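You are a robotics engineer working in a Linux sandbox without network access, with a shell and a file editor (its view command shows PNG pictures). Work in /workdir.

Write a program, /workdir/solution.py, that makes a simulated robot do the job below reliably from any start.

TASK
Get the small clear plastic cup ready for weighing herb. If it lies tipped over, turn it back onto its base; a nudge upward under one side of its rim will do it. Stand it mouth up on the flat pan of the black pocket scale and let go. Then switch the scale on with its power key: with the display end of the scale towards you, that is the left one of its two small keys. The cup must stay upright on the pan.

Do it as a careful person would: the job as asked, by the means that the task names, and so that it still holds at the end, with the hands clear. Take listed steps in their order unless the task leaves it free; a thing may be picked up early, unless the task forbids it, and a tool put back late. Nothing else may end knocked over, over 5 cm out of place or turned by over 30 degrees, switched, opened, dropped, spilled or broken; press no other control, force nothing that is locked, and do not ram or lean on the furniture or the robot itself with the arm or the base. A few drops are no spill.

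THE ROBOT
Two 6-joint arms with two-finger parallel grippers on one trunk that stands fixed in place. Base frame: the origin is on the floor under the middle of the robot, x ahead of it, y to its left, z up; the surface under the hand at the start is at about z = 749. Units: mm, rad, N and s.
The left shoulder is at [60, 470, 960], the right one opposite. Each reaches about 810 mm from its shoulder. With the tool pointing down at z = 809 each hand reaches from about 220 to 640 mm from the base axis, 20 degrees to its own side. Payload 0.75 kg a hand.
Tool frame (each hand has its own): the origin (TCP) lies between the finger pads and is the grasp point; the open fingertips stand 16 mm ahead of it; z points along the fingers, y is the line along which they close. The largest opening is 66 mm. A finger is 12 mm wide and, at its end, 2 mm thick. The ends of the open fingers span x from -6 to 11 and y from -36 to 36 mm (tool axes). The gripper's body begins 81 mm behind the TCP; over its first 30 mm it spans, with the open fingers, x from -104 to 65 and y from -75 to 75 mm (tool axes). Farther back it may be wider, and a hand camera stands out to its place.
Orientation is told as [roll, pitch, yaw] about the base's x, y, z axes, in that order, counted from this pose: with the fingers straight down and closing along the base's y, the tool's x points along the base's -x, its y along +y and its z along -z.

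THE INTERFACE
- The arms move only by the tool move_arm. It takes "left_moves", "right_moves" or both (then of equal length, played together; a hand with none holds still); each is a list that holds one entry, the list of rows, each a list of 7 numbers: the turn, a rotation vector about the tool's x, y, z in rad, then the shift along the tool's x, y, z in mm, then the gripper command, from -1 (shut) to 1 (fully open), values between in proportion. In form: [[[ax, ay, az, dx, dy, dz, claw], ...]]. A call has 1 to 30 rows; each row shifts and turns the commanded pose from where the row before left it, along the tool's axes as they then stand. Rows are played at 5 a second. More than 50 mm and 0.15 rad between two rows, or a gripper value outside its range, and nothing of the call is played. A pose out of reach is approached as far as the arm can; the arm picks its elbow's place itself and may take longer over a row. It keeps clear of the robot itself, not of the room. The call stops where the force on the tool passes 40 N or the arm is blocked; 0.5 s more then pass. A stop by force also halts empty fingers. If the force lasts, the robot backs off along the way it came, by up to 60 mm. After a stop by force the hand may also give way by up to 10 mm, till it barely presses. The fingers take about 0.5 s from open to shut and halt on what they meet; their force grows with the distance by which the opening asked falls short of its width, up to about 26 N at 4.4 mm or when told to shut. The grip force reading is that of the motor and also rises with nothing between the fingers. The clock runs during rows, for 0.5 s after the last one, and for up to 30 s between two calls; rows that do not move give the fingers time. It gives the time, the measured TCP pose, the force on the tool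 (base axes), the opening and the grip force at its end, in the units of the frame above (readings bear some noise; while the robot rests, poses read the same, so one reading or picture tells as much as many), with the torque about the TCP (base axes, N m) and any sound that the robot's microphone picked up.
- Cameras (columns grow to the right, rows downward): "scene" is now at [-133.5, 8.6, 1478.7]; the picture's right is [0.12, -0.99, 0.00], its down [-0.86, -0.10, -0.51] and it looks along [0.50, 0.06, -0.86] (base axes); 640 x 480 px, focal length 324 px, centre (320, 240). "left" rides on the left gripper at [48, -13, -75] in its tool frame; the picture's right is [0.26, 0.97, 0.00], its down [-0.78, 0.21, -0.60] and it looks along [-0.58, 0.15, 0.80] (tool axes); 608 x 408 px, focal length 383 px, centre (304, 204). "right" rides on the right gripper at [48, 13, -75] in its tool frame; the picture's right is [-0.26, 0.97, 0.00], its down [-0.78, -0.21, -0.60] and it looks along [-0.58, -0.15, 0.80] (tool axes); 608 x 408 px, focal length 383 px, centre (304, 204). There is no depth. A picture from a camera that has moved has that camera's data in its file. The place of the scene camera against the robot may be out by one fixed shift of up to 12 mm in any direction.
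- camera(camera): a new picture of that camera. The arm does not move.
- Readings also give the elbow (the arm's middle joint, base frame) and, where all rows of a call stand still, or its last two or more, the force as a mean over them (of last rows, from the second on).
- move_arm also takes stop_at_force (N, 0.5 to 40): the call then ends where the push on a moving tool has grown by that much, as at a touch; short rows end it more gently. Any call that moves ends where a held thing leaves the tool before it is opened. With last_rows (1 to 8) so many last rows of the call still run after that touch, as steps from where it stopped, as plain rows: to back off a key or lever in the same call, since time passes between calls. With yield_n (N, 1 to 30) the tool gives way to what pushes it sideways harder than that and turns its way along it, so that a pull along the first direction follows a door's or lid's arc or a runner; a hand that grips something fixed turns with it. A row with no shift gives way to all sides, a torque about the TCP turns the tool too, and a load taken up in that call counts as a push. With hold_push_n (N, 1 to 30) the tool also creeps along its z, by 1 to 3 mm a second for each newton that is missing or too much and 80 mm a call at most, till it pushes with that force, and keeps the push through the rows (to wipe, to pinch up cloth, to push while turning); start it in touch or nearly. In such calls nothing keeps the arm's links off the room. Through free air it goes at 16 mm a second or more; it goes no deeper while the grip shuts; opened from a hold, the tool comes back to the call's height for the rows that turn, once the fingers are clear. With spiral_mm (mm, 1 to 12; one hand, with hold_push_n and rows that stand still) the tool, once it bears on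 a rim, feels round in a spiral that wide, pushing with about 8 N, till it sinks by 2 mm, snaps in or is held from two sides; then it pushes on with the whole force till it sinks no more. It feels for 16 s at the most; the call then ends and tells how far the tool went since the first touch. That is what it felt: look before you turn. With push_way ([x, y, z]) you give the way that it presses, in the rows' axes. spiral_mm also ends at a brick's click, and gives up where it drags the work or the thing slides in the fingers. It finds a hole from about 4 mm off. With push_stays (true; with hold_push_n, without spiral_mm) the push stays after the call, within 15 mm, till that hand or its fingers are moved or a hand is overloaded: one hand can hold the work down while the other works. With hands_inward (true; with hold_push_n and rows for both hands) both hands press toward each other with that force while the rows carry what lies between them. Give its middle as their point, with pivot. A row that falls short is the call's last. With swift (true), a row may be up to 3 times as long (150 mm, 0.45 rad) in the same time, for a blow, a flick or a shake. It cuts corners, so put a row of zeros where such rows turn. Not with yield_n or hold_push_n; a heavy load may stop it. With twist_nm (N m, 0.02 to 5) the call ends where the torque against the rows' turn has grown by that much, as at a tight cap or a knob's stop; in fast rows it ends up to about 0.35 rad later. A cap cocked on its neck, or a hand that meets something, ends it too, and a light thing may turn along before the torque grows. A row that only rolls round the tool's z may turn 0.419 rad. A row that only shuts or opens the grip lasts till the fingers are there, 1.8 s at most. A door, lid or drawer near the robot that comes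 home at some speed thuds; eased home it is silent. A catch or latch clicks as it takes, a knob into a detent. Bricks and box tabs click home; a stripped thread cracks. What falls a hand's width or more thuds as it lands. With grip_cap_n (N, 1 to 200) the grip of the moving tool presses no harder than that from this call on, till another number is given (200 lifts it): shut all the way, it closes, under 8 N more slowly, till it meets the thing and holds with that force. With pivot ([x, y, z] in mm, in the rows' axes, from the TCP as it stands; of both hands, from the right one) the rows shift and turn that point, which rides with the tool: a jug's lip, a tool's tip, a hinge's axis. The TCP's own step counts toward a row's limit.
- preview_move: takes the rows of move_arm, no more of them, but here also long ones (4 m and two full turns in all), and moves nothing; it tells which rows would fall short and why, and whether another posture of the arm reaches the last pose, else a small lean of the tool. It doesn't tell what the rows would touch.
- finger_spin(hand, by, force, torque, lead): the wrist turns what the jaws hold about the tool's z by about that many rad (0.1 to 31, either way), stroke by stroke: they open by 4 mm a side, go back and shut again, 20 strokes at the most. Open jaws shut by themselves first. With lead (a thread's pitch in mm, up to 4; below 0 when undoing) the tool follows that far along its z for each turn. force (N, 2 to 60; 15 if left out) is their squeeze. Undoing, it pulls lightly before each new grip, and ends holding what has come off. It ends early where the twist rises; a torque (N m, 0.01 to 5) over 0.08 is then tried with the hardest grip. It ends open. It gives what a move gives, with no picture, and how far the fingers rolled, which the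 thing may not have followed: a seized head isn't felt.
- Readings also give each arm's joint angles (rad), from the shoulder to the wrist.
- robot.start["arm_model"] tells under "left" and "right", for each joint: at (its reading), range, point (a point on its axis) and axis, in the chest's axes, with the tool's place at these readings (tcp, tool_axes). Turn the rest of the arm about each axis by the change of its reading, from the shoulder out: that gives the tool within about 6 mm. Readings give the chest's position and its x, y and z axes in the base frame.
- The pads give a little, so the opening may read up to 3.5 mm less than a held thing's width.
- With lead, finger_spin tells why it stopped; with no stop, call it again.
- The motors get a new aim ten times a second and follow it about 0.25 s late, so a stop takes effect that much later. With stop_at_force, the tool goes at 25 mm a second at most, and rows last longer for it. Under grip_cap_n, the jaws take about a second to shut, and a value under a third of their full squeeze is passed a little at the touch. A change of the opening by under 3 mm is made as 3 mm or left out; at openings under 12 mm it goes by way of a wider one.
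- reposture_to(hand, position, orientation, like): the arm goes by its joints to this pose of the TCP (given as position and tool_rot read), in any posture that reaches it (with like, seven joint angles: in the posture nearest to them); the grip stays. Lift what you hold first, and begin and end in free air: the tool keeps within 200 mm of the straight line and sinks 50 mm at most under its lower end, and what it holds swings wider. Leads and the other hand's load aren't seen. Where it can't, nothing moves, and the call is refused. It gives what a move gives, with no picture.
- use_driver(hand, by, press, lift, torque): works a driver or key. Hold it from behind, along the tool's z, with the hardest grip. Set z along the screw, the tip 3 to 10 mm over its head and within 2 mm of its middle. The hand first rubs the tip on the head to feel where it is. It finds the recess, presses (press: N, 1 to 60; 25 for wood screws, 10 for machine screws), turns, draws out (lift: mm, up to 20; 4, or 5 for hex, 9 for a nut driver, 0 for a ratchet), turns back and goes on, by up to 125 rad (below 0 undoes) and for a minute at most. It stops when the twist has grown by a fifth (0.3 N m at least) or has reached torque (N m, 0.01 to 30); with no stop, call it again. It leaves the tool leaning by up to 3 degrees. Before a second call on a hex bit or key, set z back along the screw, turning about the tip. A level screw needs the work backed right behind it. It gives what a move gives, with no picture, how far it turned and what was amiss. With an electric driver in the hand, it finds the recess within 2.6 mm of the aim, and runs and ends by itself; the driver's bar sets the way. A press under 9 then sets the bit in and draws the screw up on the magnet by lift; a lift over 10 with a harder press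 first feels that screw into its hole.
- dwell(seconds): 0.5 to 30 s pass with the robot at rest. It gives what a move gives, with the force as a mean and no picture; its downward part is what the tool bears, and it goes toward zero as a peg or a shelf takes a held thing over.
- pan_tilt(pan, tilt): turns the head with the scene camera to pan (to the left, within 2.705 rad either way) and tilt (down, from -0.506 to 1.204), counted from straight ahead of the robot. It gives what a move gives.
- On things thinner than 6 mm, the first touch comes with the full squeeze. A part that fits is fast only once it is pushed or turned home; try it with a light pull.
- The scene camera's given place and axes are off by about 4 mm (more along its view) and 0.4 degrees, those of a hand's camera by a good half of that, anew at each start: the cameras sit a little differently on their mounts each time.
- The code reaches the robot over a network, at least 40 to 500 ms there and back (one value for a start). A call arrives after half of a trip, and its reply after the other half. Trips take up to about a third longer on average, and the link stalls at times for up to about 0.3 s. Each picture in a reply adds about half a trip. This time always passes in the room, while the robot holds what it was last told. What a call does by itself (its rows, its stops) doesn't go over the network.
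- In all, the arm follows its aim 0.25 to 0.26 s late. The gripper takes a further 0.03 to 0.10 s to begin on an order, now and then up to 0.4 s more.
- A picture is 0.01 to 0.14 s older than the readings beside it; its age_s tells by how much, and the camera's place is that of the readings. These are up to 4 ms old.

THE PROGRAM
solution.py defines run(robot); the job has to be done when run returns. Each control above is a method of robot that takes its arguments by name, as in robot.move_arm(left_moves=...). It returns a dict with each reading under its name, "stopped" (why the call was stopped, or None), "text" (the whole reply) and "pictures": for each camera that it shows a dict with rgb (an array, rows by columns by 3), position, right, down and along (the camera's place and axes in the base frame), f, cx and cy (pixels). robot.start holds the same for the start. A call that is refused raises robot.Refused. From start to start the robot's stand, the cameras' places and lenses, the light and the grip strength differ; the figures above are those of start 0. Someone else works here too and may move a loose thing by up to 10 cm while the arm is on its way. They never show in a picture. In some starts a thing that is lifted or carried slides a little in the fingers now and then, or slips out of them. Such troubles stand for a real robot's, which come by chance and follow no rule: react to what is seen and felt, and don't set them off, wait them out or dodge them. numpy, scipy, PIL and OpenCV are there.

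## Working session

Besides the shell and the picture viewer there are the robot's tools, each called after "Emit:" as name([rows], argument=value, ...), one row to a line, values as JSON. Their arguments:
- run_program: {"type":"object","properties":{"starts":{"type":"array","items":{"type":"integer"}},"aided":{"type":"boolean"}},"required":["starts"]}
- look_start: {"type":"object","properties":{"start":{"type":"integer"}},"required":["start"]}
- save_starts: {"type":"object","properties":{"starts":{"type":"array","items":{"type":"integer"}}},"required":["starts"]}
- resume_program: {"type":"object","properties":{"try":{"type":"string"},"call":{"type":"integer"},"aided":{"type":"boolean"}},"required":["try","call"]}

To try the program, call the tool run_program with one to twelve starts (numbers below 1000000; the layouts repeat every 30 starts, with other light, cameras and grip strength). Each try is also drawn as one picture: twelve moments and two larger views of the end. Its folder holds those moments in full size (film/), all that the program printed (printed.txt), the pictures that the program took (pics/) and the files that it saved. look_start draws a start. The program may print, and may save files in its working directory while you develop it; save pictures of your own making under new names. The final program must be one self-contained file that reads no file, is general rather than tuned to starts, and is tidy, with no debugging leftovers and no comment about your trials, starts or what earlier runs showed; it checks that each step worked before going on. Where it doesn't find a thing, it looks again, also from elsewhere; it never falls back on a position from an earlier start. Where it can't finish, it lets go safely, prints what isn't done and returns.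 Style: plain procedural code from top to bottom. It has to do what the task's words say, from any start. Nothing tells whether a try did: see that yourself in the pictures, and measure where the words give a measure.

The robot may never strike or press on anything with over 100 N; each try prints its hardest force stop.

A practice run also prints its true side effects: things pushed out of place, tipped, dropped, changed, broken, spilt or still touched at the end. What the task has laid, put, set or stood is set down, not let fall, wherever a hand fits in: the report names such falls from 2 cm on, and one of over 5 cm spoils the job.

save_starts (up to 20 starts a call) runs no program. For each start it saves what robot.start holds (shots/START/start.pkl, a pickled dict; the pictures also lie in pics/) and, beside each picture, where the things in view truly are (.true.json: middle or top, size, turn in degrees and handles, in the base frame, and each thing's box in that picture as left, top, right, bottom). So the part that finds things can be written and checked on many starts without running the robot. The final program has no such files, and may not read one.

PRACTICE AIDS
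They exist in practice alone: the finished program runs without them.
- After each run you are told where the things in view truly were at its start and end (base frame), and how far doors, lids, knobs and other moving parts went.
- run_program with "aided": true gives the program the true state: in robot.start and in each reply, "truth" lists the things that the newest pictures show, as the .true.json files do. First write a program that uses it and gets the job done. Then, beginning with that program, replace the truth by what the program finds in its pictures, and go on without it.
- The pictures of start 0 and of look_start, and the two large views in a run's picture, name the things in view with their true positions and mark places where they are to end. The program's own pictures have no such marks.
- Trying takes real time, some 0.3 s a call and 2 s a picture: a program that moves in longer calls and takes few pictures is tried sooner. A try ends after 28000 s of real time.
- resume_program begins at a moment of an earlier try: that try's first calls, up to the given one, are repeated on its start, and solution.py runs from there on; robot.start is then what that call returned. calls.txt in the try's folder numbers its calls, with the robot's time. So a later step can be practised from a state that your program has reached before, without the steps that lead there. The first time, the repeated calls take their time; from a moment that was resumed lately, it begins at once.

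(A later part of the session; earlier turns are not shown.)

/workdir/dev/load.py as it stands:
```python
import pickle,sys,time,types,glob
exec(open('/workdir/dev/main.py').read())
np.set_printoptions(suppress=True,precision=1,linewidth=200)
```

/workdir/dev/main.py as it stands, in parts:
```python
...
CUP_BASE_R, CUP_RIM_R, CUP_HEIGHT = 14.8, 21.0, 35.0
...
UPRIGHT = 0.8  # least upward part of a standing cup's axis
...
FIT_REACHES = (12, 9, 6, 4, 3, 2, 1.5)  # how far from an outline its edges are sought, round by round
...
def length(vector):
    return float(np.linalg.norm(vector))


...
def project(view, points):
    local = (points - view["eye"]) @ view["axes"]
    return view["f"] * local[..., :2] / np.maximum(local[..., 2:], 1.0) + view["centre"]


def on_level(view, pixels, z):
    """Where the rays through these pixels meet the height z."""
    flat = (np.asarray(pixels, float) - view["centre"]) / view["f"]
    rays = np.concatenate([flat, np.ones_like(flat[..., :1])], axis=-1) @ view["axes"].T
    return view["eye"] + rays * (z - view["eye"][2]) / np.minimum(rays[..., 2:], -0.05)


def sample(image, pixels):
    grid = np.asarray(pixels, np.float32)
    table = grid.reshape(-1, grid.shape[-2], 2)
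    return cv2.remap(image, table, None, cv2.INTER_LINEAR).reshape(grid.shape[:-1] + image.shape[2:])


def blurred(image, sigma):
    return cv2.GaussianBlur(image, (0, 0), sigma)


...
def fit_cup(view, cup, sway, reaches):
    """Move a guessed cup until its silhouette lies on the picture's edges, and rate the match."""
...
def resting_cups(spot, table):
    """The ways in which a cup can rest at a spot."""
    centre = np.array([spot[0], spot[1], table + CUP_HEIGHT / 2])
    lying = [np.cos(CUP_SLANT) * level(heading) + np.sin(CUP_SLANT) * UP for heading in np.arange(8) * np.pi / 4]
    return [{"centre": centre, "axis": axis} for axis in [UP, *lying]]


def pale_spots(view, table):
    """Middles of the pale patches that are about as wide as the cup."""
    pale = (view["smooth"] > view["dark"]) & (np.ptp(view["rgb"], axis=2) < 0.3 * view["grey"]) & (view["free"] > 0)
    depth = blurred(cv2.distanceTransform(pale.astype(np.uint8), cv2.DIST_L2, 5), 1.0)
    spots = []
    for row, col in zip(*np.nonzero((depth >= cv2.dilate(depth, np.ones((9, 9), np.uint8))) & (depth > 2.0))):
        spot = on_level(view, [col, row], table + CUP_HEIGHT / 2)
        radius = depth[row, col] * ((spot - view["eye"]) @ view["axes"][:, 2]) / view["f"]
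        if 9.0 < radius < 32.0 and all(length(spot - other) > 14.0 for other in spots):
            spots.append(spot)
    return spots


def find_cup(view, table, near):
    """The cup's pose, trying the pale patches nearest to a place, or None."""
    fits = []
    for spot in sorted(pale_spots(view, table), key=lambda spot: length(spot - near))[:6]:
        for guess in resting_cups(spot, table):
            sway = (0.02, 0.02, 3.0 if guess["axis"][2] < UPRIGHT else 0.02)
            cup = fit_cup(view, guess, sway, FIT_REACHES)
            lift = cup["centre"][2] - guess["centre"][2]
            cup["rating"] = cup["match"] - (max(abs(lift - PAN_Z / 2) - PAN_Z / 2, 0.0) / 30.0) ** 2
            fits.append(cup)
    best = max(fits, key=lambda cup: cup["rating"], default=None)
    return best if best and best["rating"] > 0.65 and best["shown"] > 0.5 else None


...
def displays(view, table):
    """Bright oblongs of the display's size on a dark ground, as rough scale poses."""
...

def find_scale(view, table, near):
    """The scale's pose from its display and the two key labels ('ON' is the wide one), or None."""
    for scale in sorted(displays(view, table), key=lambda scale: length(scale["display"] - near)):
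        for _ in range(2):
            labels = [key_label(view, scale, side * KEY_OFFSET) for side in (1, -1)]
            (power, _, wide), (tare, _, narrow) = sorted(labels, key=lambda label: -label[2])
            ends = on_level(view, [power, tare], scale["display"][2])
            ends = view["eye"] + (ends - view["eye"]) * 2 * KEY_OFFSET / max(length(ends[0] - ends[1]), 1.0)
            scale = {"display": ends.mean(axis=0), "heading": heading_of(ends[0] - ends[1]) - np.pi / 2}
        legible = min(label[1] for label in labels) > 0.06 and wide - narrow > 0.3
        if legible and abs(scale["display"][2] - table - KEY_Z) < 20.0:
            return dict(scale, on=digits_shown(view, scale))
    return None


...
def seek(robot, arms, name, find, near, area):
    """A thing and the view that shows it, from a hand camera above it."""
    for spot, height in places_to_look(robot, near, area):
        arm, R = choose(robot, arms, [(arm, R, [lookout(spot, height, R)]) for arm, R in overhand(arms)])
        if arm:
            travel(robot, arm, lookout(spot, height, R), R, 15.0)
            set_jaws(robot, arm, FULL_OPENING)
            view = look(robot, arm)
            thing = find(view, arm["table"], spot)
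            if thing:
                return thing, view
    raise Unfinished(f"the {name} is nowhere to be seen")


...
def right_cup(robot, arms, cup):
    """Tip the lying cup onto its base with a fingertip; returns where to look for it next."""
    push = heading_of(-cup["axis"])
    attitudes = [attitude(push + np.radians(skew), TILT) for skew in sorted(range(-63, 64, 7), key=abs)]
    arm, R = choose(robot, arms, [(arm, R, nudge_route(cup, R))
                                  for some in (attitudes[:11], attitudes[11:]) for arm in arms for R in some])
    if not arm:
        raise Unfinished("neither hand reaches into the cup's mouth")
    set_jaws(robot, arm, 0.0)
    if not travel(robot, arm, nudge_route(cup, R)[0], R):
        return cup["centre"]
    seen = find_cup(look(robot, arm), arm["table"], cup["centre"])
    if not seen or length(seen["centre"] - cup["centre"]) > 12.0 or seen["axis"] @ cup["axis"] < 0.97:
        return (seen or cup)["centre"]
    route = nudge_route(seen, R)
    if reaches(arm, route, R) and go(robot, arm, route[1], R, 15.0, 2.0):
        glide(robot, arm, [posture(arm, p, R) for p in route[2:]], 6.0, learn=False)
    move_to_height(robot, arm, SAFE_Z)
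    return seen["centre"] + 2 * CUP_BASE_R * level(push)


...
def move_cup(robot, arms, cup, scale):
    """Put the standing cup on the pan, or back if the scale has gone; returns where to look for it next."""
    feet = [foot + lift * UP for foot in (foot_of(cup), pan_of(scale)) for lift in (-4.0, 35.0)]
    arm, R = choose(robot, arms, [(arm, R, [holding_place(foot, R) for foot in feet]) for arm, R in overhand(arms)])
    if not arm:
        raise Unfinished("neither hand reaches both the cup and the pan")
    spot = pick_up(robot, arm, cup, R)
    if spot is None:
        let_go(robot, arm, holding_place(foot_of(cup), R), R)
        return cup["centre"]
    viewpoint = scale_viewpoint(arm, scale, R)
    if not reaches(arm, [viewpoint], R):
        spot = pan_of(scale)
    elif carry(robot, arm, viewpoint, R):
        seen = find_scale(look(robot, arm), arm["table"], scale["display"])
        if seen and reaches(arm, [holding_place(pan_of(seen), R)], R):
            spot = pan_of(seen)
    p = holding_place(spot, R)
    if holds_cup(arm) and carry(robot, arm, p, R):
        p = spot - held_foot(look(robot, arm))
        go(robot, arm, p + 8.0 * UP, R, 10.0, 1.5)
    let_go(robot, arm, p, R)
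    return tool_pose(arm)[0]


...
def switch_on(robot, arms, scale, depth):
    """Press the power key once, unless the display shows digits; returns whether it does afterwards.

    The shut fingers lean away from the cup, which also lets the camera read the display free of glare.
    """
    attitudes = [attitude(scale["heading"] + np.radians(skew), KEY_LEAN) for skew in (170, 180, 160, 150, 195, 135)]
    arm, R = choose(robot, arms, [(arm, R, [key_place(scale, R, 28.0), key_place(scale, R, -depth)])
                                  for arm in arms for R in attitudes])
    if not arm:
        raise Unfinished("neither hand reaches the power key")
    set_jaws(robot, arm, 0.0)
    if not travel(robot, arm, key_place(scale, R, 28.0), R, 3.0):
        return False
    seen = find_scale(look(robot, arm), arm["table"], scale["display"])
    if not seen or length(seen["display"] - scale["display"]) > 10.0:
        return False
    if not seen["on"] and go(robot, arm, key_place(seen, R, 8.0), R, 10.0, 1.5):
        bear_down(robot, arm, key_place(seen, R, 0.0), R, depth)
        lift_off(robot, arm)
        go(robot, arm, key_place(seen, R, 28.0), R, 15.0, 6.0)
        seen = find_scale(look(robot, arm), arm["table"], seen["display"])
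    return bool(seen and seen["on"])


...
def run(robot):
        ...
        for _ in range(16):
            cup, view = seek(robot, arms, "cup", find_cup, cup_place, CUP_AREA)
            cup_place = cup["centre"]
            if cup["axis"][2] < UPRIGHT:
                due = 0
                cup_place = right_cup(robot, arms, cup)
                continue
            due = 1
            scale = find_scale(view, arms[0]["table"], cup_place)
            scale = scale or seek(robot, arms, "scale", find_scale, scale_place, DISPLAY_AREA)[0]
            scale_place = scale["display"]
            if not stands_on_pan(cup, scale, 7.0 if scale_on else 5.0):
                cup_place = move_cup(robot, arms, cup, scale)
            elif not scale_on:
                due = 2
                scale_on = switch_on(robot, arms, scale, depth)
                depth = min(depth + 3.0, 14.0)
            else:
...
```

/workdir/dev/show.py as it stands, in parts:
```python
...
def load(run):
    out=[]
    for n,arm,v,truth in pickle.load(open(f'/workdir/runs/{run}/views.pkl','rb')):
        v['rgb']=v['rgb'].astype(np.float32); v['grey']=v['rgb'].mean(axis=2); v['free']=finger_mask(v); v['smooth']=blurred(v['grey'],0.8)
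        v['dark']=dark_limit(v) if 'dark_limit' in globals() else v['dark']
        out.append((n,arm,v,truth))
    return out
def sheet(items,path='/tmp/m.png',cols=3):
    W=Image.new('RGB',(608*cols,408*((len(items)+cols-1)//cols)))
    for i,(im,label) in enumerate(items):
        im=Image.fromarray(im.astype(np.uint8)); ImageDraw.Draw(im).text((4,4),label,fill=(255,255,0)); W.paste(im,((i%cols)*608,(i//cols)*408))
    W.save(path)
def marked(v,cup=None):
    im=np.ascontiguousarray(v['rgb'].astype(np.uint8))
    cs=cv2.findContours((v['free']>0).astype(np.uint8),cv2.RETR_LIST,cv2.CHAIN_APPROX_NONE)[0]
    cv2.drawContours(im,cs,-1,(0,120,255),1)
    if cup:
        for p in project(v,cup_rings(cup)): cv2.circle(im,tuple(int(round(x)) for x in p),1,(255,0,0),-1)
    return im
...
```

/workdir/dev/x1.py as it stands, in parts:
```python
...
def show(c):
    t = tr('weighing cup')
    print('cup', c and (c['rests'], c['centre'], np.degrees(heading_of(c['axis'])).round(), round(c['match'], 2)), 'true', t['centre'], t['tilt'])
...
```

View /tmp/m.png

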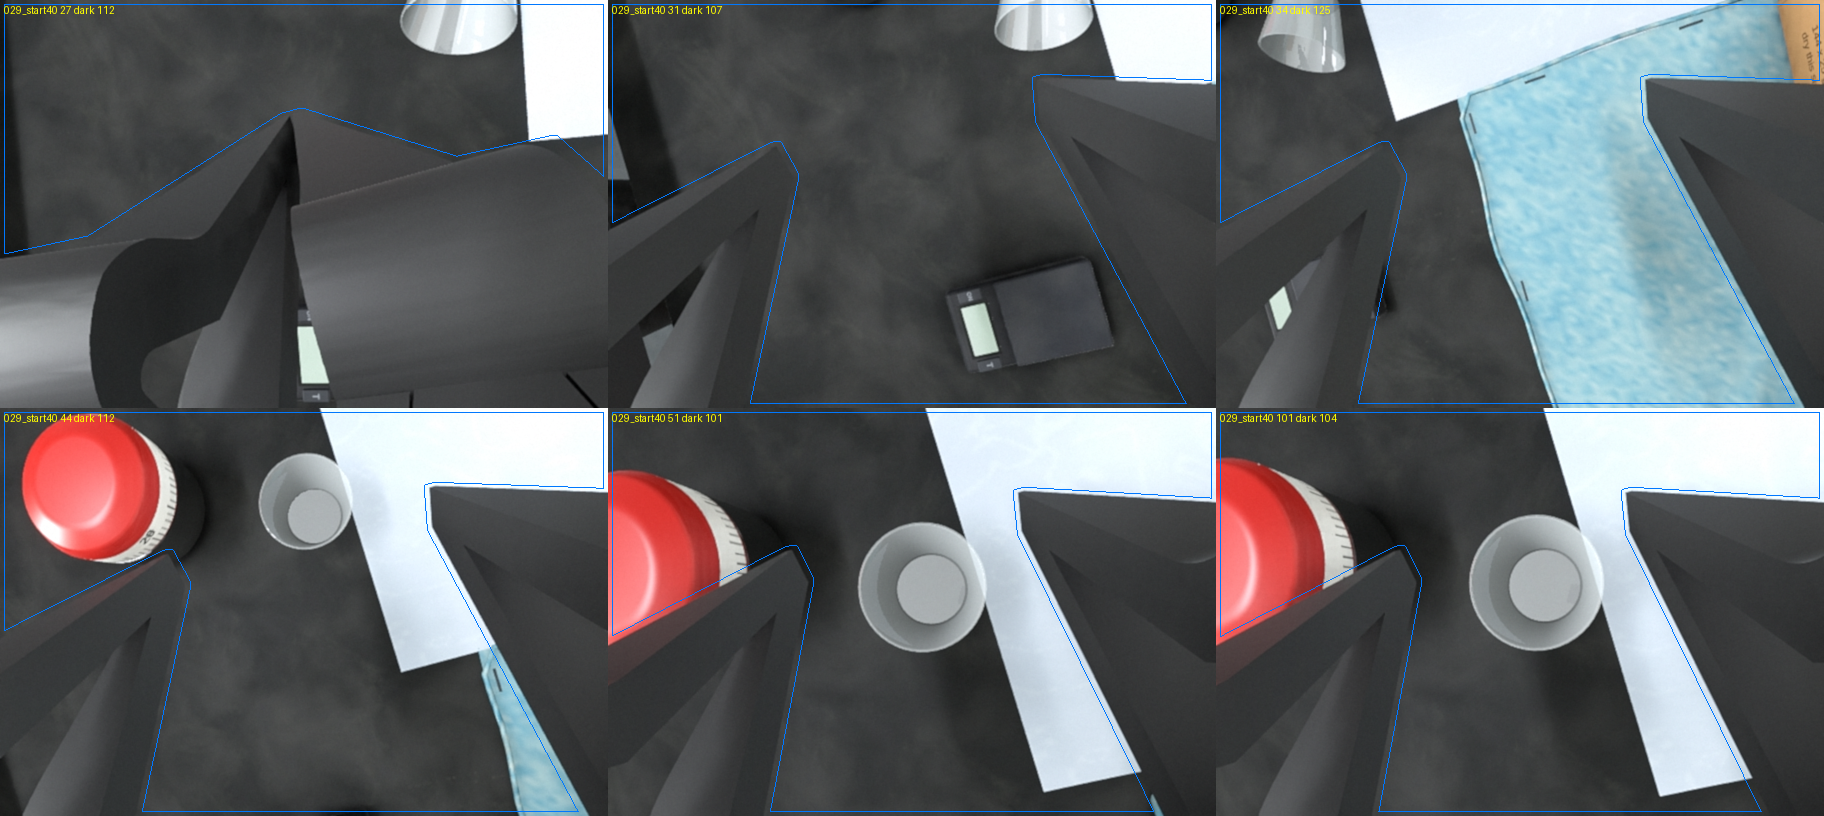

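```bash
cd /workdir; cat > /tmp/t.py <<'E'
exec(open('/workdir/dev/show.py').read().split("if __name__")[0])
for n,arm,v,truth in load('029_start40'):
    if n in (51,61,101):
        print(n,v['dark'])
        for spot in pale_spots(v,arm['table']):
            print(' spot',spot)
            for guess in resting_cups(spot,arm['table'])[:2]:
                sway = (0.02, 0.02, 3.0 if guess["axis"][2] < UPRIGHT else 0.02)
                c=fit_cup(v,guess,sway,FIT_REACHES); print('   ',c['centre'],c['axis'],c['match'],c['shown'])
E
python3 /tmp/t.py
```

```text
51 101.06667
 spot [491.5 109.5 768.5]
    [491.5 109.5 768.5] [0. 0. 1.] 0.0 0.0
    [491.5 109.5 768.5] [1.  0.  0.2] 0.0 0.0
 spot [507.3 103.1 768.5]
    [507.3 103.1 768.5] [0. 0. 1.] 0.0 0.0
    [507.3 103.1 768.5] [1.  0.  0.2] 0.0 0.0
 spot [522.4  96.7 768.5]
    [522.4  96.7 768.5] [0. 0. 1.] 0.0 0.0
    [522.4  96.7 768.5] [1.  0.  0.2] 0.0 0.0
 spot [472.3 114.9 768.5]
    [477.2  69.4 886. ] [0. 0. 1.] 0.0 0.0
    [474.4  96.4 821.6] [ 1.  -0.   0.2] 0.0 0.0
 spot [461.4  77.5 768.5]
    [443.6  79.4 728.6] [ 0. -0.  1.] 0.1388888888888889 1.0
    [456.7  76.8 815.2] [1.  0.1 0.2] 0.10825858335910918 0.7361111111111112
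 spot [470.7   9.4 768.5]
    [476.5  19.  758.7] [ 0. -0.  1.] 0.2558139534883721 0.5972222222222222
    [478.3  -7.1 728.8] [0.9 0.3 0.2] 0.4339622641509434 0.7361111111111112
61 100.0
 spot [487.8 109.  768.5]
    [487.8 109.  768.5] [0. 0. 1.] 0.0 0.0
    [487.8 109.  768.5] [1.  0.  0.2] 0.0 0.0
 spot [503.3 103.  768.5]
    [503.3 103.  768.5] [0. 0. 1.] 0.0 0.0
    [503.3 103.  768.5] [1.  0.  0.2] 0.0 0.0
 spot [518.2  96.8 768.5]
    [518.2  96.8 768.5] [0. 0. 1.] 0.0 0.0
    [518.2  96.8 768.5] [1.  0.  0.2] 0.0 0.0
 spot [470.8 113.8 768.5]
    [475.4  74.2 871.2] [0. 0. 1.] 0.0 0.0
    [472.9  97.8 814.3] [ 1.  -0.   0.2] 0.0 0.0
 spot [457.8  77.2 768.5]
    [444.6  78.9 732.3] [-0.  0.  1.] 0.09722222222222222 1.0
    [445.8  75.5 806.4] [1.  0.  0.2] 0.19772376543209877 1.0
 spot [469.3   8.9 768.5]
    [474.8  47.2 801.8] [ 0. -0.  1.] 0.0 0.0
    [479.2 -14.3 716.3] [0.9 0.3 0.2] 0.42592592592592593 0.75
101 104.26667
 spot [486.5 107.8 768.5]
    [486.5 107.8 768.5] [0. 0. 1.] 0.0 0.0
    [486.5 107.8 768.5] [1.  0.  0.2] 0.0 0.0
 spot [501.8 101.8 768.5]
    [501.8 101.8 768.5] [0. 0. 1.] 0.0 0.0
    [501.8 101.8 768.5] [1.  0.  0.2] 0.0 0.0
 spot [470.4 112.8 768.5]
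    [476.3  75.7 863.8] [0. 0. 1.] 0.0 0.0
    [472.9  95.9 814.3] [ 1.  -0.   0.2] 0.0 0.0
 spot [516.3  95.7 768.5]
    [516.3  95.7 768.5] [0. 0. 1.] 0.0 0.0
    [516.3  95.7 768.5] [1.  0.  0.2] 0.0 0.0
 spot [448.8  77.9 768.5]
    [437.8  76.6 767.8] [-0. -0.  1.] 0.8055555555555556 1.0
    [445.9  75.2 805.5] [1.  0.  0.2] 0.18544238683127573 1.0
 spot [468.7   8.1 768.5]
    [473.   51.2 819.1] [0. 0. 1.] 0.0 0.0
    [480.2 -24.5 698.3] [0.9 0.3 0.2] 0.3484848484848485 0.9166666666666666
```

```bash
cd /workdir; ls runs | sed 's/_.*//' | uniq -c | tr '\n' ' '; ls runs/*/views.pkl | wc -l; cp dev/main.py dev/old/main_028.py; python3 - <<'E'
s=open('/workdir/dev/main.py').read()
old=s[s.index('def pale_spots'):s.index('def find_cup')]
new='''def pale_spots(view, table):
    """Places where a pale patch about as wide as the cup stands out from what lies round it."""
    steps = np.arange(-300.0, 300.0, 2.0)
    middle = on_level(view, view["centre"], table + CUP_HEIGHT / 2)
    ground = middle + np.stack(np.meshgrid(steps, steps, [0.0]), axis=-1)[:, :, 0]
    pixels = project(view, ground)
    pale = view["free"] * (view["smooth"] > view["dark"]) * (np.ptp(view["rgb"], axis=2) < 0.3 * view["grey"])
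    pale, free = sample(pale, pixels), sample(view["free"], pixels)
    radius = 2.0 * np.hypot(*np.mgrid[-17:18, -17:18])
    core, ring = 1.0 * (radius < CUP_BASE_R), 1.0 * (np.abs(radius - CUP_RIM_R - 8.0) < 4.0)
    crowding = (cv2.filter2D(pale, -1, ring) + 1.0) / (cv2.filter2D(free, -1, ring) + 1.0)
    score = blurred(cv2.filter2D(pale, -1, core / core.sum()) * (1.0 - crowding), 1.5)
    return ground[(score >= cv2.dilate(score, np.ones((11, 11), np.uint8))) & (score > 0.35)]


'''
open('/workdir/dev/main.py','w').write(s.replace(old,new))
E
cat > dev/regress.py <<'E'
exec(open('/workdir/dev/show.py').read().split("if __name__")[0])
from multiprocessing import Pool
import os
OLD={}
exec(open('/workdir/dev/old/main_028.py').read(),OLD)
def job(run):
    out=[]
    try: views=load(run)
    except Exception as e: return []
    for n,arm,v,truth in views:
        if arm.get('table') is None or 28<v['width']<48: continue
        near=on_level(v,v['centre'],arm['table']+17)
        t=truth.get('weighing cup')
        t0=time.time(); a=find_cup(v,arm['table'],near); t1=time.time(); b=OLD['find_cup'](v,arm['table'],near); t2=time.time()
        out.append((run,n,a,b,t and (t['centre'],t.get('tilt')),t1-t0,t2-t1,len(pale_spots(v,arm['table']))))
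    return out
if __name__=='__main__':
    cv2.setNumThreads(1)
    runs=sorted(os.path.basename(os.path.dirname(f)) for f in glob.glob('/workdir/runs/*/views.pkl'))
    runs=[r for r in runs if int(r[:3])>=int(sys.argv[1])]
    res=[x for o in Pool(os.cpu_count()).map(job,runs,1) for x in o]
    same=none=0
    for run,n,a,b,t,ta,tb,k in res:
        if a is None and b is None: none+=1
        elif a and b and length(a['centre']-b['centre'])<1.5 and a['axis']@b['axis']>0.99: same+=1
        else:
            f=lambda c:c and (c['centre'].round(1).tolist(),round(float(c['axis'][2]),2),round(float(c['rating']),2),round(c['shown'],2))
            print(run,n,'new',f(a),'old',f(b),'true',t)
    print(len(res),'same',same,'none',none,'time',np.mean([r[5] for r in res]).round(2),np.mean([r[6] for r in res]).round(2),'seeds',np.mean([r[7] for r in res]).round(1))
E
nproc; OMP_NUM_THREADS=1 OPENBLAS_NUM_THREADS=1 timeout 550 python3 dev/regress.py 15
```

```text
      1 003       4 004       1 005       2 006       2 007       6 008       3 009       1 010       1 011      12 012       1 013       1 014       1 015       1 016       1 017       1 018      10 019       1 020       1 021       1 022      10 023       1 024       1 025       1 026       1 027      10 028       6 029 57
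2
029_start40 34 new None old ([430.8, 46.4, 769.6], 0.18, 0.97, 0.68) true ([427.0, 48.0, 767.0], 80)
029_start40 51 new ([437.8, 76.7, 767.8], 1.0, 0.8, 1.0) old None true ([435.0, 78.0, 766.0], 0)
029_start40 61 new ([437.7, 76.7, 767.9], 1.0, 0.81, 1.0) old None true ([435.0, 78.0, 766.0], 0)
029_start40 71 new ([437.8, 76.6, 767.8], 1.0, 0.81, 1.0) old None true ([435.0, 78.0, 766.0], 0)
029_start40 81 new ([437.7, 76.5, 767.9], 1.0, 0.81, 1.0) old None true ([435.0, 78.0, 766.0], 0)
029_start40 91 new ([437.8, 76.5, 767.9], 1.0, 0.81, 1.0) old None true ([435.0, 78.0, 766.0], 0)
373 same 245 none 122 time 0.16 0.09 seeds 2.7
```

```bash
cd /workdir; cat > /tmp/t.py <<'E'
exec(open('/workdir/dev/show.py').read().split("if __name__")[0])
items=[]
for n,arm,v,truth in load('029_start40'):
    if n in (27,31,34):
        print(n,v['dark'])
        im=marked(v)
        im[(v['smooth']>v['dark'])&(np.ptp(v['rgb'],axis=2)<0.3*v['grey'])&(v['free']>0)]//=np.array([2,1,2],np.uint8)
        for spot in pale_spots(v,arm['table']):
            print(' spot',spot); cv2.circle(im,tuple(int(x) for x in project(v,spot)),4,(255,0,0),-1)
            print('   ',[round(fit_cup(v,guess,(0.02, 0.02, 3.0 if guess["axis"][2] < UPRIGHT else 0.02),FIT_REACHES)['match'],2) for guess in resting_cups(spot,arm['table'])])
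        items.append((im,str(n)))
sheet(items)
E
python3 /tmp/t.py
```

```text
27 112.26667
 spot [463.7   6.2 768.5]
    [0.0, 0.0, 0.36, 0.69, 0.0, 0.0, 0.0, 0.71, 0.0]
 spot [421.7  30.2 768.5]
    [0.23, 0.37, 0.26, 0.38, 0.26, 0.29, 0.32, 1.0, 0.25]
31 107.46667
 spot [357.6 -98.3 768.5]
    [0.05, 0.0, 0.11, 0.15, 0.09, 0.23, 0.08, 0.13, 0.06]
 spot [471.6   7.7 768.5]
    [0.0, 0.0, 0.0, 0.37, 0.0, 0.0, 0.0, 0.0, 0.0]
 spot [421.6  33.7 768.5]
    [0.23, 0.34, 0.45, 0.38, 0.32, 0.39, 0.0, 1.0, 0.27]
34 124.53334
 spot [ 512.1 -175.5  768.5]
    [0.0, 0.0, 0.27, 0.0, 0.25, 0.28, 0.0, 0.28, 0.0]
 spot [ 564.1 -171.5  768.5]
    [0.0, 0.0, 0.0, 0.0, 0.0, 0.0, 0.0, 0.0, 0.0]
 spot [ 564.1 -111.5  768.5]
    [0.0, 0.0, 0.0, 0.0, 0.0, 0.0, 0.0, 0.0, 0.0]
 spot [570.1 -91.5 768.5]
    [0.0, 0.0, 0.0, 0.0, 0.0, 0.0, 0.0, 0.0, 0.0]
 spot [512.1 -79.5 768.5]
    [0.0, 0.0, 0.0, 0.24, 0.18, 0.25, 0.31, 0.26, 0.0]
 spot [478.1  -5.5 768.5]
    [0.14, 0.29, 0.31, 0.31, 0.39, 0.32, 0.0, 0.37, 0.33]
 spot [480.1  22.5 768.5]
    [0.0, 0.21, 0.33, 0.32, 0.0, 0.41, 0.36, 0.4, 0.0]
 spot [428.1  40.5 768.5]
    [0.39, 0.29, 0.34, 0.39, 0.31, 0.33, 0.97, 0.97, 0.32]
```

View /tmp/m.png

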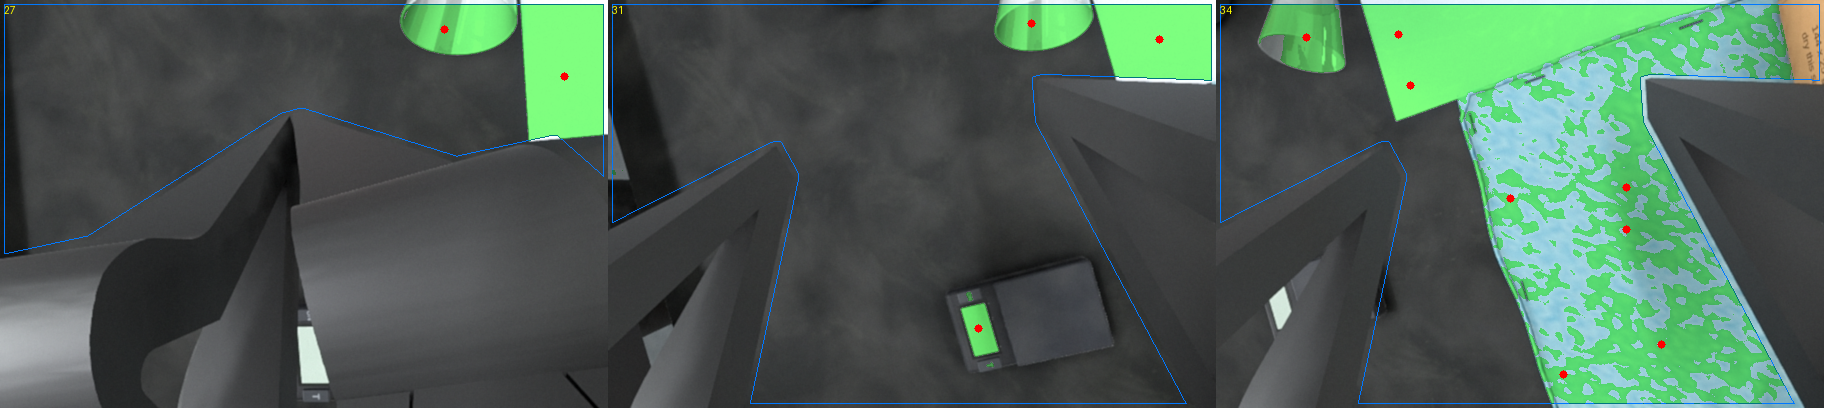

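```bash
cd /workdir; python3 - <<'E'
s=open('/workdir/dev/main.py').read()
old=s[s.index('def pale_spots'):s.index('def find_cup')]
new='''def pale_spots(view, table):
    """Places where a pale patch about as wide as the cup has dark ground round it, likeliest first."""
    steps = np.arange(-300.0, 300.0, 2.0)
    middle = on_level(view, view["centre"], table + CUP_HEIGHT / 2)
    ground = middle + np.stack(np.meshgrid(steps, steps, [0.0]), axis=-1)[:, :, 0]
    bright = view["free"] * (view["smooth"] > view["dark"])
    pale = bright * (np.ptp(view["rgb"], axis=2) < 0.3 * view["grey"])
    free, bright, pale = (sample(mask, project(view, ground)) for mask in (view["free"], bright, pale))
    radius = 2.0 * np.hypot(*np.mgrid[-17:18, -17:18])
    core, ring = 1.0 * (radius < CUP_BASE_R), 1.0 * (np.abs(radius - CUP_RIM_R - 8.0) < 4.0)
    crowding = (cv2.filter2D(bright, -1, ring) + 1.0) / (cv2.filter2D(free, -1, ring) + 1.0)
    score = blurred(cv2.filter2D(pale, -1, core / core.sum()) * (1.0 - crowding), 1.5)
    peaks = (score >= cv2.dilate(score, np.ones((11, 11), np.uint8))) & (score > 0.3)
    return ground[peaks][np.argsort(-score[peaks])]


'''
s=s.replace(old,new)
s=s.replace('''def find_cup(view, table, near):
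    """The cup's pose, trying the pale patches nearest to a place, or None."""
    fits = []
    for spot in sorted(pale_spots(view, table), key=lambda spot: length(spot - near))[:6]:
''','''def find_cup(view, table):
    """The cup's pose, or None."""
    fits = []
    for spot in pale_spots(view, table)[:6]:
''')
s=s.replace('''def find_scale(view, table, near):''','''def find_scale(view, table):''')
s=s.replace('''    for scale in sorted(displays(view, table), key=lambda scale: length(scale["display"] - near)):''','''    for scale in displays(view, table):''')
s=s.replace('find(view, arm["table"], spot)','find(view, arm["table"])')
s=s.replace('arm["table"], cup["centre"])','arm["table"])').replace('arm["table"], scale["display"])','arm["table"])').replace('arm["table"], seen["display"])','arm["table"])')
s=s.replace('''            scale = find_scale(view, arms[0]["table"], cup_place)
''','''            scale = find_scale(view, arms[0]["table"])
''')
open('/workdir/dev/main.py','w').write(s)
r=open('/workdir/dev/regress.py').read()
r=r.replace("a=find_cup(v,arm['table'],near)","a=find_cup(v,arm['table'])")
r=r.replace("        out.append(","""        s1,s2=find_scale(v,arm['table']),OLD['find_scale'](v,arm['table'],near)
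        if bool(s1)!=bool(s2) or (s1 and (length(s1['display']-s2['display'])>0.7 or s1['on']!=s2['on'])): print('SCALE',run,n,s1,s2)
        for spot in pale_spots(v,arm['table'])[:6]:
            for guess in resting_cups(spot,arm['table']):
                c=fit_cup(v,guess,(0.02, 0.02, 3.0 if guess["axis"][2] < UPRIGHT else 0.02),FIT_REACHES)
                lift=c['centre'][2]-guess['centre'][2]; rating=c['match']-(max(abs(lift-7)-7,0)/30)**2
                wrong=not a or length(a['centre']-c['centre'])>6 or a['axis']@c['axis']<0.95
                if wrong and rating>0.5 and c['shown']>0.4: print('   rival',run,n,c['centre'],c['axis'],round(rating,2),round(c['shown'],2),'best',a and (a['centre'],round(a['rating'],2)))
        out.append(""")
open('/workdir/dev/regress.py','w').write(r)
E
grep -n "find_cup\|find_scale\|find(" dev/main.py; OMP_NUM_THREADS=1 OPENBLAS_NUM_THREADS=1 timeout 550 python3 dev/regress.py 10 | cut -c1-220 | tail -70
```

```text
522:def find_cup(view, table):
619:def find_scale(view, table):
779:            thing = find(view, arm["table"])
806:    seen = find_cup(look(robot, arm), arm["table"])
832:    seen = find_cup(look(robot, arm), arm["table"])
884:        seen = find_scale(look(robot, arm), arm["table"])
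920:    seen = find_scale(look(robot, arm), arm["table"])
927:        seen = find_scale(look(robot, arm), arm["table"])
940:            cup, view = seek(robot, arms, "cup", find_cup, cup_place, CUP_AREA)
947:            scale = find_scale(view, arms[0]["table"])
948:            scale = scale or seek(robot, arms, "scale", find_scale, scale_place, DISPLAY_AREA)[0]
   rival 019_start26 53 [485.1  14.7 776.5] [0.  1.  0.2] 0.73 0.46 best None
   rival 019_start26 53 [484.8  14.6 776.8] [0.  1.  0.2] 0.73 0.46 best None
   rival 019_start26 53 [483.9  14.4 777.4] [0.  1.  0.2] 0.72 0.44 best None
   rival 019_start26 53 [482.   19.8 778.7] [ 0.1 -1.   0.2] 0.7 0.42 best None
   rival 019_start26 53 [481.1  19.5 779.4] [ 0.1 -1.   0.2] 0.72 0.4 best None
   rival 019_start26 66 [500.4  19.4 765.3] [0.  1.  0.2] 0.67 0.42 best None
   rival 019_start26 66 [501.   19.6 764.8] [0.  1.  0.2] 0.69 0.4 best None
   rival 019_start26 74 [492.8  16.6 770.6] [0.  1.  0.2] 0.79 0.4 best None
   rival 019_start26 74 [491.  16. 772.] [0.  1.  0.2] 0.74 0.43 best None
   rival 019_start26 82 [500.4  19.1 765.4] [0.  1.  0.2] 0.67 0.42 best None
   rival 019_start26 90 [498.6  18.6 766.8] [0.  1.  0.2] 0.71 0.44 best None
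   rival 019_start26 90 [493.1  17.  770.8] [0.  1.  0.2] 0.75 0.44 best None
   rival 019_start26 90 [493.1  17.  770.7] [0.  1.  0.2] 0.74 0.44 best None
   rival 019_start26 98 [492.7  16.9 770.9] [0.  1.  0.2] 0.71 0.44 best None
   rival 019_start26 98 [489.2  15.8 773.4] [0.  1.  0.2] 0.75 0.44 best None
   rival 019_start26 107 [489.7  16.  772.8] [0.  1.  0.2] 0.79 0.4 best None
   rival 019_start26 107 [486.1  20.9 775.3] [ 0.1 -1.   0.2] 0.76 0.4 best None
   rival 019_start26 115 [495.1  17.5 769.3] [0.  1.  0.2] 0.74 0.46 best None
   rival 019_start26 115 [491.   16.3 772.3] [0.  1.  0.2] 0.76 0.46 best None
   rival 019_start26 115 [501.6  19.5 764.6] [0.  1.  0.2] 0.63 0.47 best None
   rival 019_start26 123 [494.   17.4 769.8] [0.  1.  0.2] 0.71 0.44 best None
   rival 019_start26 123 [494.8  17.6 769.3] [0.  1.  0.2] 0.78 0.4 best None
   rival 019_start26 123 [497.5  18.4 767.3] [0.  1.  0.2] 0.72 0.44 best None
   rival 019_start26 123 [489.4  22.  773.1] [ 0.1 -1.   0.2] 0.71 0.43 best None
   rival 019_start26 131 [494.9  17.5 769.1] [0.  1.  0.2] 0.74 0.4 best None
   rival 019_start26 131 [494.9  17.5 769.1] [0.  1.  0.2] 0.74 0.4 best None
   rival 019_start26 139 [494.2  17.5 769.9] [0.  1.  0.2] 0.71 0.44 best None
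   rival 019_start26 139 [494.6  17.6 769.5] [0.  1.  0.2] 0.72 0.42 best None
   rival 019_start26 139 [491.2  16.6 772.1] [0.  1.  0.2] 0.72 0.44 best None
   rival 019_start26 139 [486.   21.1 775.8] [ 0.1 -1.   0.2] 0.7 0.42 best None
   rival 019_start26 147 [486.7  15.3 775. ] [0.  1.  0.2] 0.74 0.43 best None
   rival 019_start26 147 [494.2  17.5 769.5] [0.  1.  0.2] 0.71 0.46 best None
   rival 019_start26 147 [491.1  16.6 771.7] [0.  1.  0.2] 0.79 0.4 best None
   rival 019_start26 147 [480.3  19.4 779.6] [ 0.1 -1.   0.2] 0.76 0.4 best None
   rival 019_start26 147 [480.1  19.3 779.7] [ 0.1 -1.   0.2] 0.76 0.4 best None
   rival 019_start26 155 [495.6  18.  768.8] [0.  1.  0.2] 0.75 0.42 best None
   rival 019_start26 163 [502.1  19.8 764.3] [0.  1.  0.2] 0.67 0.44 best None
   rival 019_start26 163 [501.1  19.5 765.1] [0.  1.  0.2] 0.68 0.44 best None
   rival 019_start26 163 [494.5  23.4 769.8] [ 0.1 -1.   0.2] 0.7 0.43 best None
   rival 023_start26 12 [499.8  16.4 770.9] [1.  0.2 0.2] 0.59 0.54 best (array([391.8,  28.4, 770.5]), np.float64(1.0))
   rival 023_start26 24 [192.6  69.5 765.4] [-0.1  1.   0.2] 0.54 0.4 best (array([385.9,  60.3, 770.6]), np.float64(0.96))
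   rival 023_start26 50 [492.   16.1 770. ] [0.  1.  0.2] 0.73 0.42 best None
   rival 023_start26 50 [492.   16.1 770. ] [0.  1.  0.2] 0.73 0.42 best None
   rival 023_start26 50 [491.6  16.  770.2] [0.  1.  0.2] 0.73 0.42 best None
   rival 023_start30 26 [175.6  20.2 780.1] [-0.1  1.   0.2] 0.53 0.4 best None
   rival 023_start32 16 [443.9  10.5 787.9] [0.1 1.  0.2] 0.52 0.46 best (array([348.3,  23.3, 769.3]), 0.94)
   rival 023_start32 16 [449.2  16.7 774.9] [ 0.1 -1.   0.2] 0.57 0.49 best (array([348.3,  23.3, 769.3]), 0.94)
   rival 028_start106 49 [461.5  48.1 766.6] [0.1 1.  0.2] 0.72 0.4 best None
   rival 029_start40 27 [429.6  46.4 769.4] [-0.3 -0.9  0.2] 1.0 0.42 best None
   rival 029_start40 31 [429.7  46.3 768.9] [-0.3 -0.9  0.2] 1.0 0.44 best None
   rival 029_start40 51 [474.   16.9 760.9] [ 0.2 -1.   0.2] 0.5 0.64 best (array([437.8,  76.7, 767.8]), np.float64(0.8))
   rival 029_start40 51 [473.6  24.5 775.2] [ 0.2 -1.   0.2] 0.62 0.58 best (array([437.8,  76.7, 767.8]), np.float64(0.8))
   rival 029_start40 51 [473.8  20.3 767.2] [ 0.2 -1.   0.2] 0.59 0.61 best (array([437.8,  76.7, 767.8]), np.float64(0.8))
   rival 029_start40 61 [473.4  20.7 767.5] [ 0.2 -1.   0.2] 0.62 0.58 best (array([437.7,  76.7, 767.9]), np.float64(0.81))
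   rival 029_start40 61 [473.8  16.7 760.2] [ 0.2 -1.   0.2] 0.54 0.61 best (array([437.7,  76.7, 767.9]), np.float64(0.81))
   rival 029_start40 71 [473.5  21.2 770.4] [0.2 1.  0.2] 0.52 0.61 best (array([437.8,  76.6, 767.8]), np.float64(0.81))
   rival 029_start40 71 [473.8  19.  764.4] [ 0.2 -1.   0.2] 0.57 0.61 best (array([437.8,  76.6, 767.8]), np.float64(0.81))
   rival 029_start40 71 [473.5  22.3 770.5] [ 0.2 -1.   0.2] 0.62 0.58 best (array([437.8,  76.6, 767.8]), np.float64(0.81))
   rival 029_start40 71 [473.8  18.8 764. ] [ 0.2 -1.   0.2] 0.57 0.61 best (array([437.8,  76.6, 767.8]), np.float64(0.81))
   rival 029_start40 81 [473.4  21.7 771.9] [0.2 1.  0.2] 0.52 0.61 best (array([437.7,  76.5, 767.9]), np.float64(0.81))
   rival 029_start40 81 [473.8  17.1 761.5] [ 0.2 -1.   0.2] 0.54 0.61 best (array([437.7,  76.5, 767.9]), np.float64(0.81))
   rival 029_start40 81 [473.4  22.5 771.6] [ 0.2 -1.   0.2] 0.62 0.58 best (array([437.7,  76.5, 767.9]), np.float64(0.81))
   rival 029_start40 81 [473.6  19.9 766.8] [ 0.2 -1.   0.2] 0.6 0.6 best (array([437.7,  76.5, 767.9]), np.float64(0.81))
   rival 029_start40 91 [473.5  19.2 767. ] [0.2 1.  0.2] 0.52 0.61 best (array([437.8,  76.5, 767.9]), np.float64(0.81))
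   rival 029_start40 91 [473.6  20.  766.4] [ 0.2 -1.   0.2] 0.61 0.58 best (array([437.8,  76.5, 767.9]), np.float64(0.81))029_start40 51 new ([437.8, 76.7, 767.8], 1.0, 0.8, 1.0) old None true ([435.0, 78.0, 766.0], 0)
029_start40 61 new ([437.7, 76.7, 767.9], 1.0, 0.81, 1.0) old None true ([435.0, 78.0, 766.0], 0)
029_start40 71 new ([437.8, 76.6, 767.8], 1.0, 0.81, 1.0) old None true ([435.0, 78.0, 766.0], 0)
029_start40 81 new ([437.7, 76.5, 767.9], 1.0, 0.81, 1.0) old None true ([435.0, 78.0, 766.0], 0)
029_start40 91 new ([437.8, 76.5, 767.9], 1.0, 0.81, 1.0) old None true ([435.0, 78.0, 766.0], 0)
480 same 327 none 148 time 0.16 0.09 seeds 2.7
```

```bash
cd /workdir; cat > dev/margin.py <<'E'
exec(open('/workdir/dev/show.py').read().split("if __name__")[0])
from multiprocessing import Pool
import os
def job(run):
    out=[]
    try: views=load(run)
    except Exception as e: return []
    for n,arm,v,truth in views:
        if arm.get('table') is None or 28<v['width']<48: continue
        t=truth.get('weighing cup')
        a=find_cup(v,arm['table'])
        if a: out.append(('true',run,n,round(float(a['rating']),2),round(a['shown'],2),round(float(a['axis'][2]),1),round(v['dark'])))
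        for spot in pale_spots(v,arm['table'])[:6]:
            for guess in resting_cups(spot,arm['table']):
                c=fit_cup(v,guess,(0.02, 0.02, 3.0 if guess["axis"][2] < UPRIGHT else 0.02),FIT_REACHES)
                lift=c['centre'][2]-guess['centre'][2]; rating=c['match']-(max(abs(lift-7)-7,0)/30)**2
                wrong=not a or length(a['centre']-c['centre'])>6 or a['axis']@c['axis']<0.95
                if wrong: out.append(('false',run,n,round(float(rating),2),round(c['shown'],2),round(float(c['axis'][2]),1),bool(a)))
    return out
if __name__=='__main__':
    cv2.setNumThreads(1)
    runs=sorted(os.path.basename(os.path.dirname(f)) for f in glob.glob('/workdir/runs/*/views.pkl'))
    runs=[r for r in runs if int(r[:3])>=int(sys.argv[1])]
    res=[x for o in Pool(os.cpu_count()).map(job,runs,1) for x in o]
    for r in sorted([r for r in res if r[0]=='true'],key=lambda r:r[3]*r[4])[:14]: print(r,round(r[3]*r[4],2))
    for r in sorted([r for r in res if r[0]=='true'],key=lambda r:r[3])[:20]: print(r)
    for r in sorted([r for r in res if r[0]=='false'],key=lambda r:-r[3]*r[4])[:14]: print(r,round(r[3]*r[4],2))
E
OMP_NUM_THREADS=1 OPENBLAS_NUM_THREADS=1 timeout 550 python3 dev/margin.py 10
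```

```text
('true', '029_start45', 29, 1.0, 0.54, 0.2, 132) 0.54
('true', '028_start103', 15, 0.94, 0.65, 0.2, 106) 0.61
('true', '012_start17', 15, 0.94, 0.67, 0.2, 141) 0.63
('true', '012_start15', 82, 0.92, 0.69, 1.0, 99) 0.63
('true', '028_start109', 16, 0.94, 0.68, 0.2, 114) 0.64
('true', '012_start15', 74, 0.96, 0.67, 0.2, 125) 0.64
('true', '012_start13', 15, 0.94, 0.69, 0.2, 139) 0.65
('true', '019_start21', 16, 0.94, 0.69, 0.2, 122) 0.65
('true', '029_start40', 34, 0.97, 0.68, 0.2, 125) 0.66
('true', '019_start23', 16, 0.96, 0.69, 0.2, 121) 0.66
('true', '012_start19', 16, 0.92, 0.72, 0.2, 122) 0.66
('true', '012_start20', 16, 0.92, 0.72, 0.2, 104) 0.66
('true', '023_start33', 16, 0.92, 0.72, 0.2, 97) 0.66
('true', '012_start14', 16, 0.94, 0.72, 0.2, 101) 0.68
('true', '029_start45', 47, 0.76, 1.0, 1.0, 134)
('true', '029_start40', 55, 0.79, 1.0, 1.0, 96)
('true', '029_start40', 65, 0.79, 1.0, 1.0, 107)
('true', '029_start40', 75, 0.79, 1.0, 1.0, 103)
('true', '029_start40', 85, 0.79, 1.0, 1.0, 102)
('true', '029_start40', 95, 0.79, 1.0, 1.0, 101)
('true', '029_start40', 44, 0.8, 1.0, 1.0, 112)
('true', '029_start40', 51, 0.8, 1.0, 1.0, 101)
('true', '029_start40', 101, 0.8, 1.0, 1.0, 104)
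('true', '029_start40', 61, 0.81, 1.0, 1.0, 100)
('true', '029_start40', 71, 0.81, 1.0, 1.0, 91)
('true', '029_start40', 81, 0.81, 1.0, 1.0, 100)
('true', '029_start40', 91, 0.81, 1.0, 1.0, 96)
('true', '029_start45', 51, 0.81, 1.0, 1.0, 137)
('true', '028_start103', 48, 0.89, 0.85, 1.0, 117)
('true', '028_start104', 29, 0.89, 1.0, 1.0, 104)
('true', '012_start10', 57, 0.9, 1.0, 1.0, 113)
('true', '028_start101', 48, 0.91, 1.0, 1.0, 134)
('true', '028_start108', 60, 0.91, 1.0, 1.0, 101)
('true', '012_start15', 82, 0.92, 0.69, 1.0, 99)
('false', '028_start109', 12, 0.47, 1.0, 0.2, True) 0.47
('false', '029_start44', 32, 0.47, 1.0, 0.2, True) 0.47
('false', '012_start17', 12, 0.46, 1.0, 0.2, True) 0.46
('false', '019_start21', 12, 0.46, 1.0, 0.2, True) 0.46
('false', '028_start108', 12, 0.46, 1.0, 0.2, True) 0.46
('false', '029_start44', 32, 0.46, 1.0, 0.2, True) 0.46
('false', '019_start21', 12, 0.45, 1.0, 0.2, True) 0.45
('false', '028_start101', 12, 0.45, 1.0, 0.2, True) 0.45
('false', '028_start103', 12, 0.45, 1.0, 0.2, True) 0.45
('false', '012_start14', 12, 0.44, 1.0, 0.2, True) 0.44
('false', '012_start14', 12, 0.44, 1.0, 0.2, True) 0.44
('false', '012_start16', 12, 0.44, 1.0, 0.2, True) 0.44
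('false', '012_start20', 12, 0.44, 1.0, 0.2, True) 0.44
('false', '019_start24', 12, 0.44, 1.0, 0.2, True) 0.44
```

```bash
cd /workdir; python3 - <<'E'
s=open('/workdir/dev/main.py').read()
s=s.replace('''            fits.append(cup)
    best = max(fits, key=lambda cup: cup["rating"], default=None)
    return best if best and best["rating"] > 0.65 and best["shown"] > 0.5 else None
''','''            if cup["rating"] > 0.65 and cup["rating"] * cup["shown"] > 0.5:
                fits.append(cup)
    return max(fits, key=lambda cup: cup["rating"], default=None)
''')
open('/workdir/dev/main.py','w').write(s)
E
cut -c1-170 runs/029_start45/log.txt | sed -n 8,32p; python3 dev/show.py 029_start45:29,44,47,49,51,55
```

```text
[25] choose right_cup 146 ('right', 98)
[29]   cup (([337. , -25.8, 769.9]), -75, 0.17, 1.0, 0.54) true ([334.0, -27.0, 767.0], 80, -151.0)
[29] choose seek 146 ('right', 85)
[33]   cup (([335.2, -25.5, 766.9]), -75, 0.17, 1.0, 1.0) true ([334.0, -27.0, 767.0], 80, -151.0)
[33] choose right_cup 146 ('right', 105)
[37]   cup (([335.1, -25.5, 767.4]), -75, 0.17, 1.0, 0.75) true ([334.0, -27.0, 767.0], 80, -151.0)
[41] choose seek 146 ('right', 85)
[44]   cup (([324.8,   7.5, 768. ]), -11, 1.0, 1.0, 1.0) true ([323.0, 7.0, 766.0], 0, -107.0)
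[44]   scale None true ([430.0, -100.0, 756.0], 0, -90.0)
[45] choose seek 146 ('right', 85)
[47]   scale None true ([430.0, -100.0, 756.0], 0, -90.0)
[47] choose seek 114 ('right', 85)
[49]   scale None true ([430.0, -100.0, 756.0], 0, -90.0)
[49] choose seek 114 ('right', 85)
[51]   scale (([407.5, -98.4, 761.7]), 0.7, False) true ([430.0, -100.0, 756.0], 0, -90.0)
[51] on pan False [-119.1  105.4  -12.2]
[51] choose move_cup 111 ('right', 85)
[55]   cup (([324.7,   8.1, 767.2]), 1, 1.0, 1.0, 1.0) true ([323.0, 7.0, 766.0], 0, -107.0)
[59] picked [324.7   8.1 749.7] 38.4
[62]   scale (([408. , -98.5, 762.5]), 0.6, False) true ([430.0, -100.0, 756.0], 0, -90.0)
[64]   held [ 1.4 -0.4 -2.2] 37.5 ([441.0, -101.0, 794.0], 2, -104.0)
[66]   bore [ 0.9  1.5 -0.9]
[68] choose seek 111 ('right', 85)
[71]   cup (([445.3, -96.7, 781.7]), 59, 1.0, 1.0, 1.0) true ([443.0, -97.0, 781.0], 0, -104.0)
[71]   scale (([408. , -98.7, 762.7]), 0.6, False) true ([430.0, -100.0, 756.0], 0, -90.0)
```

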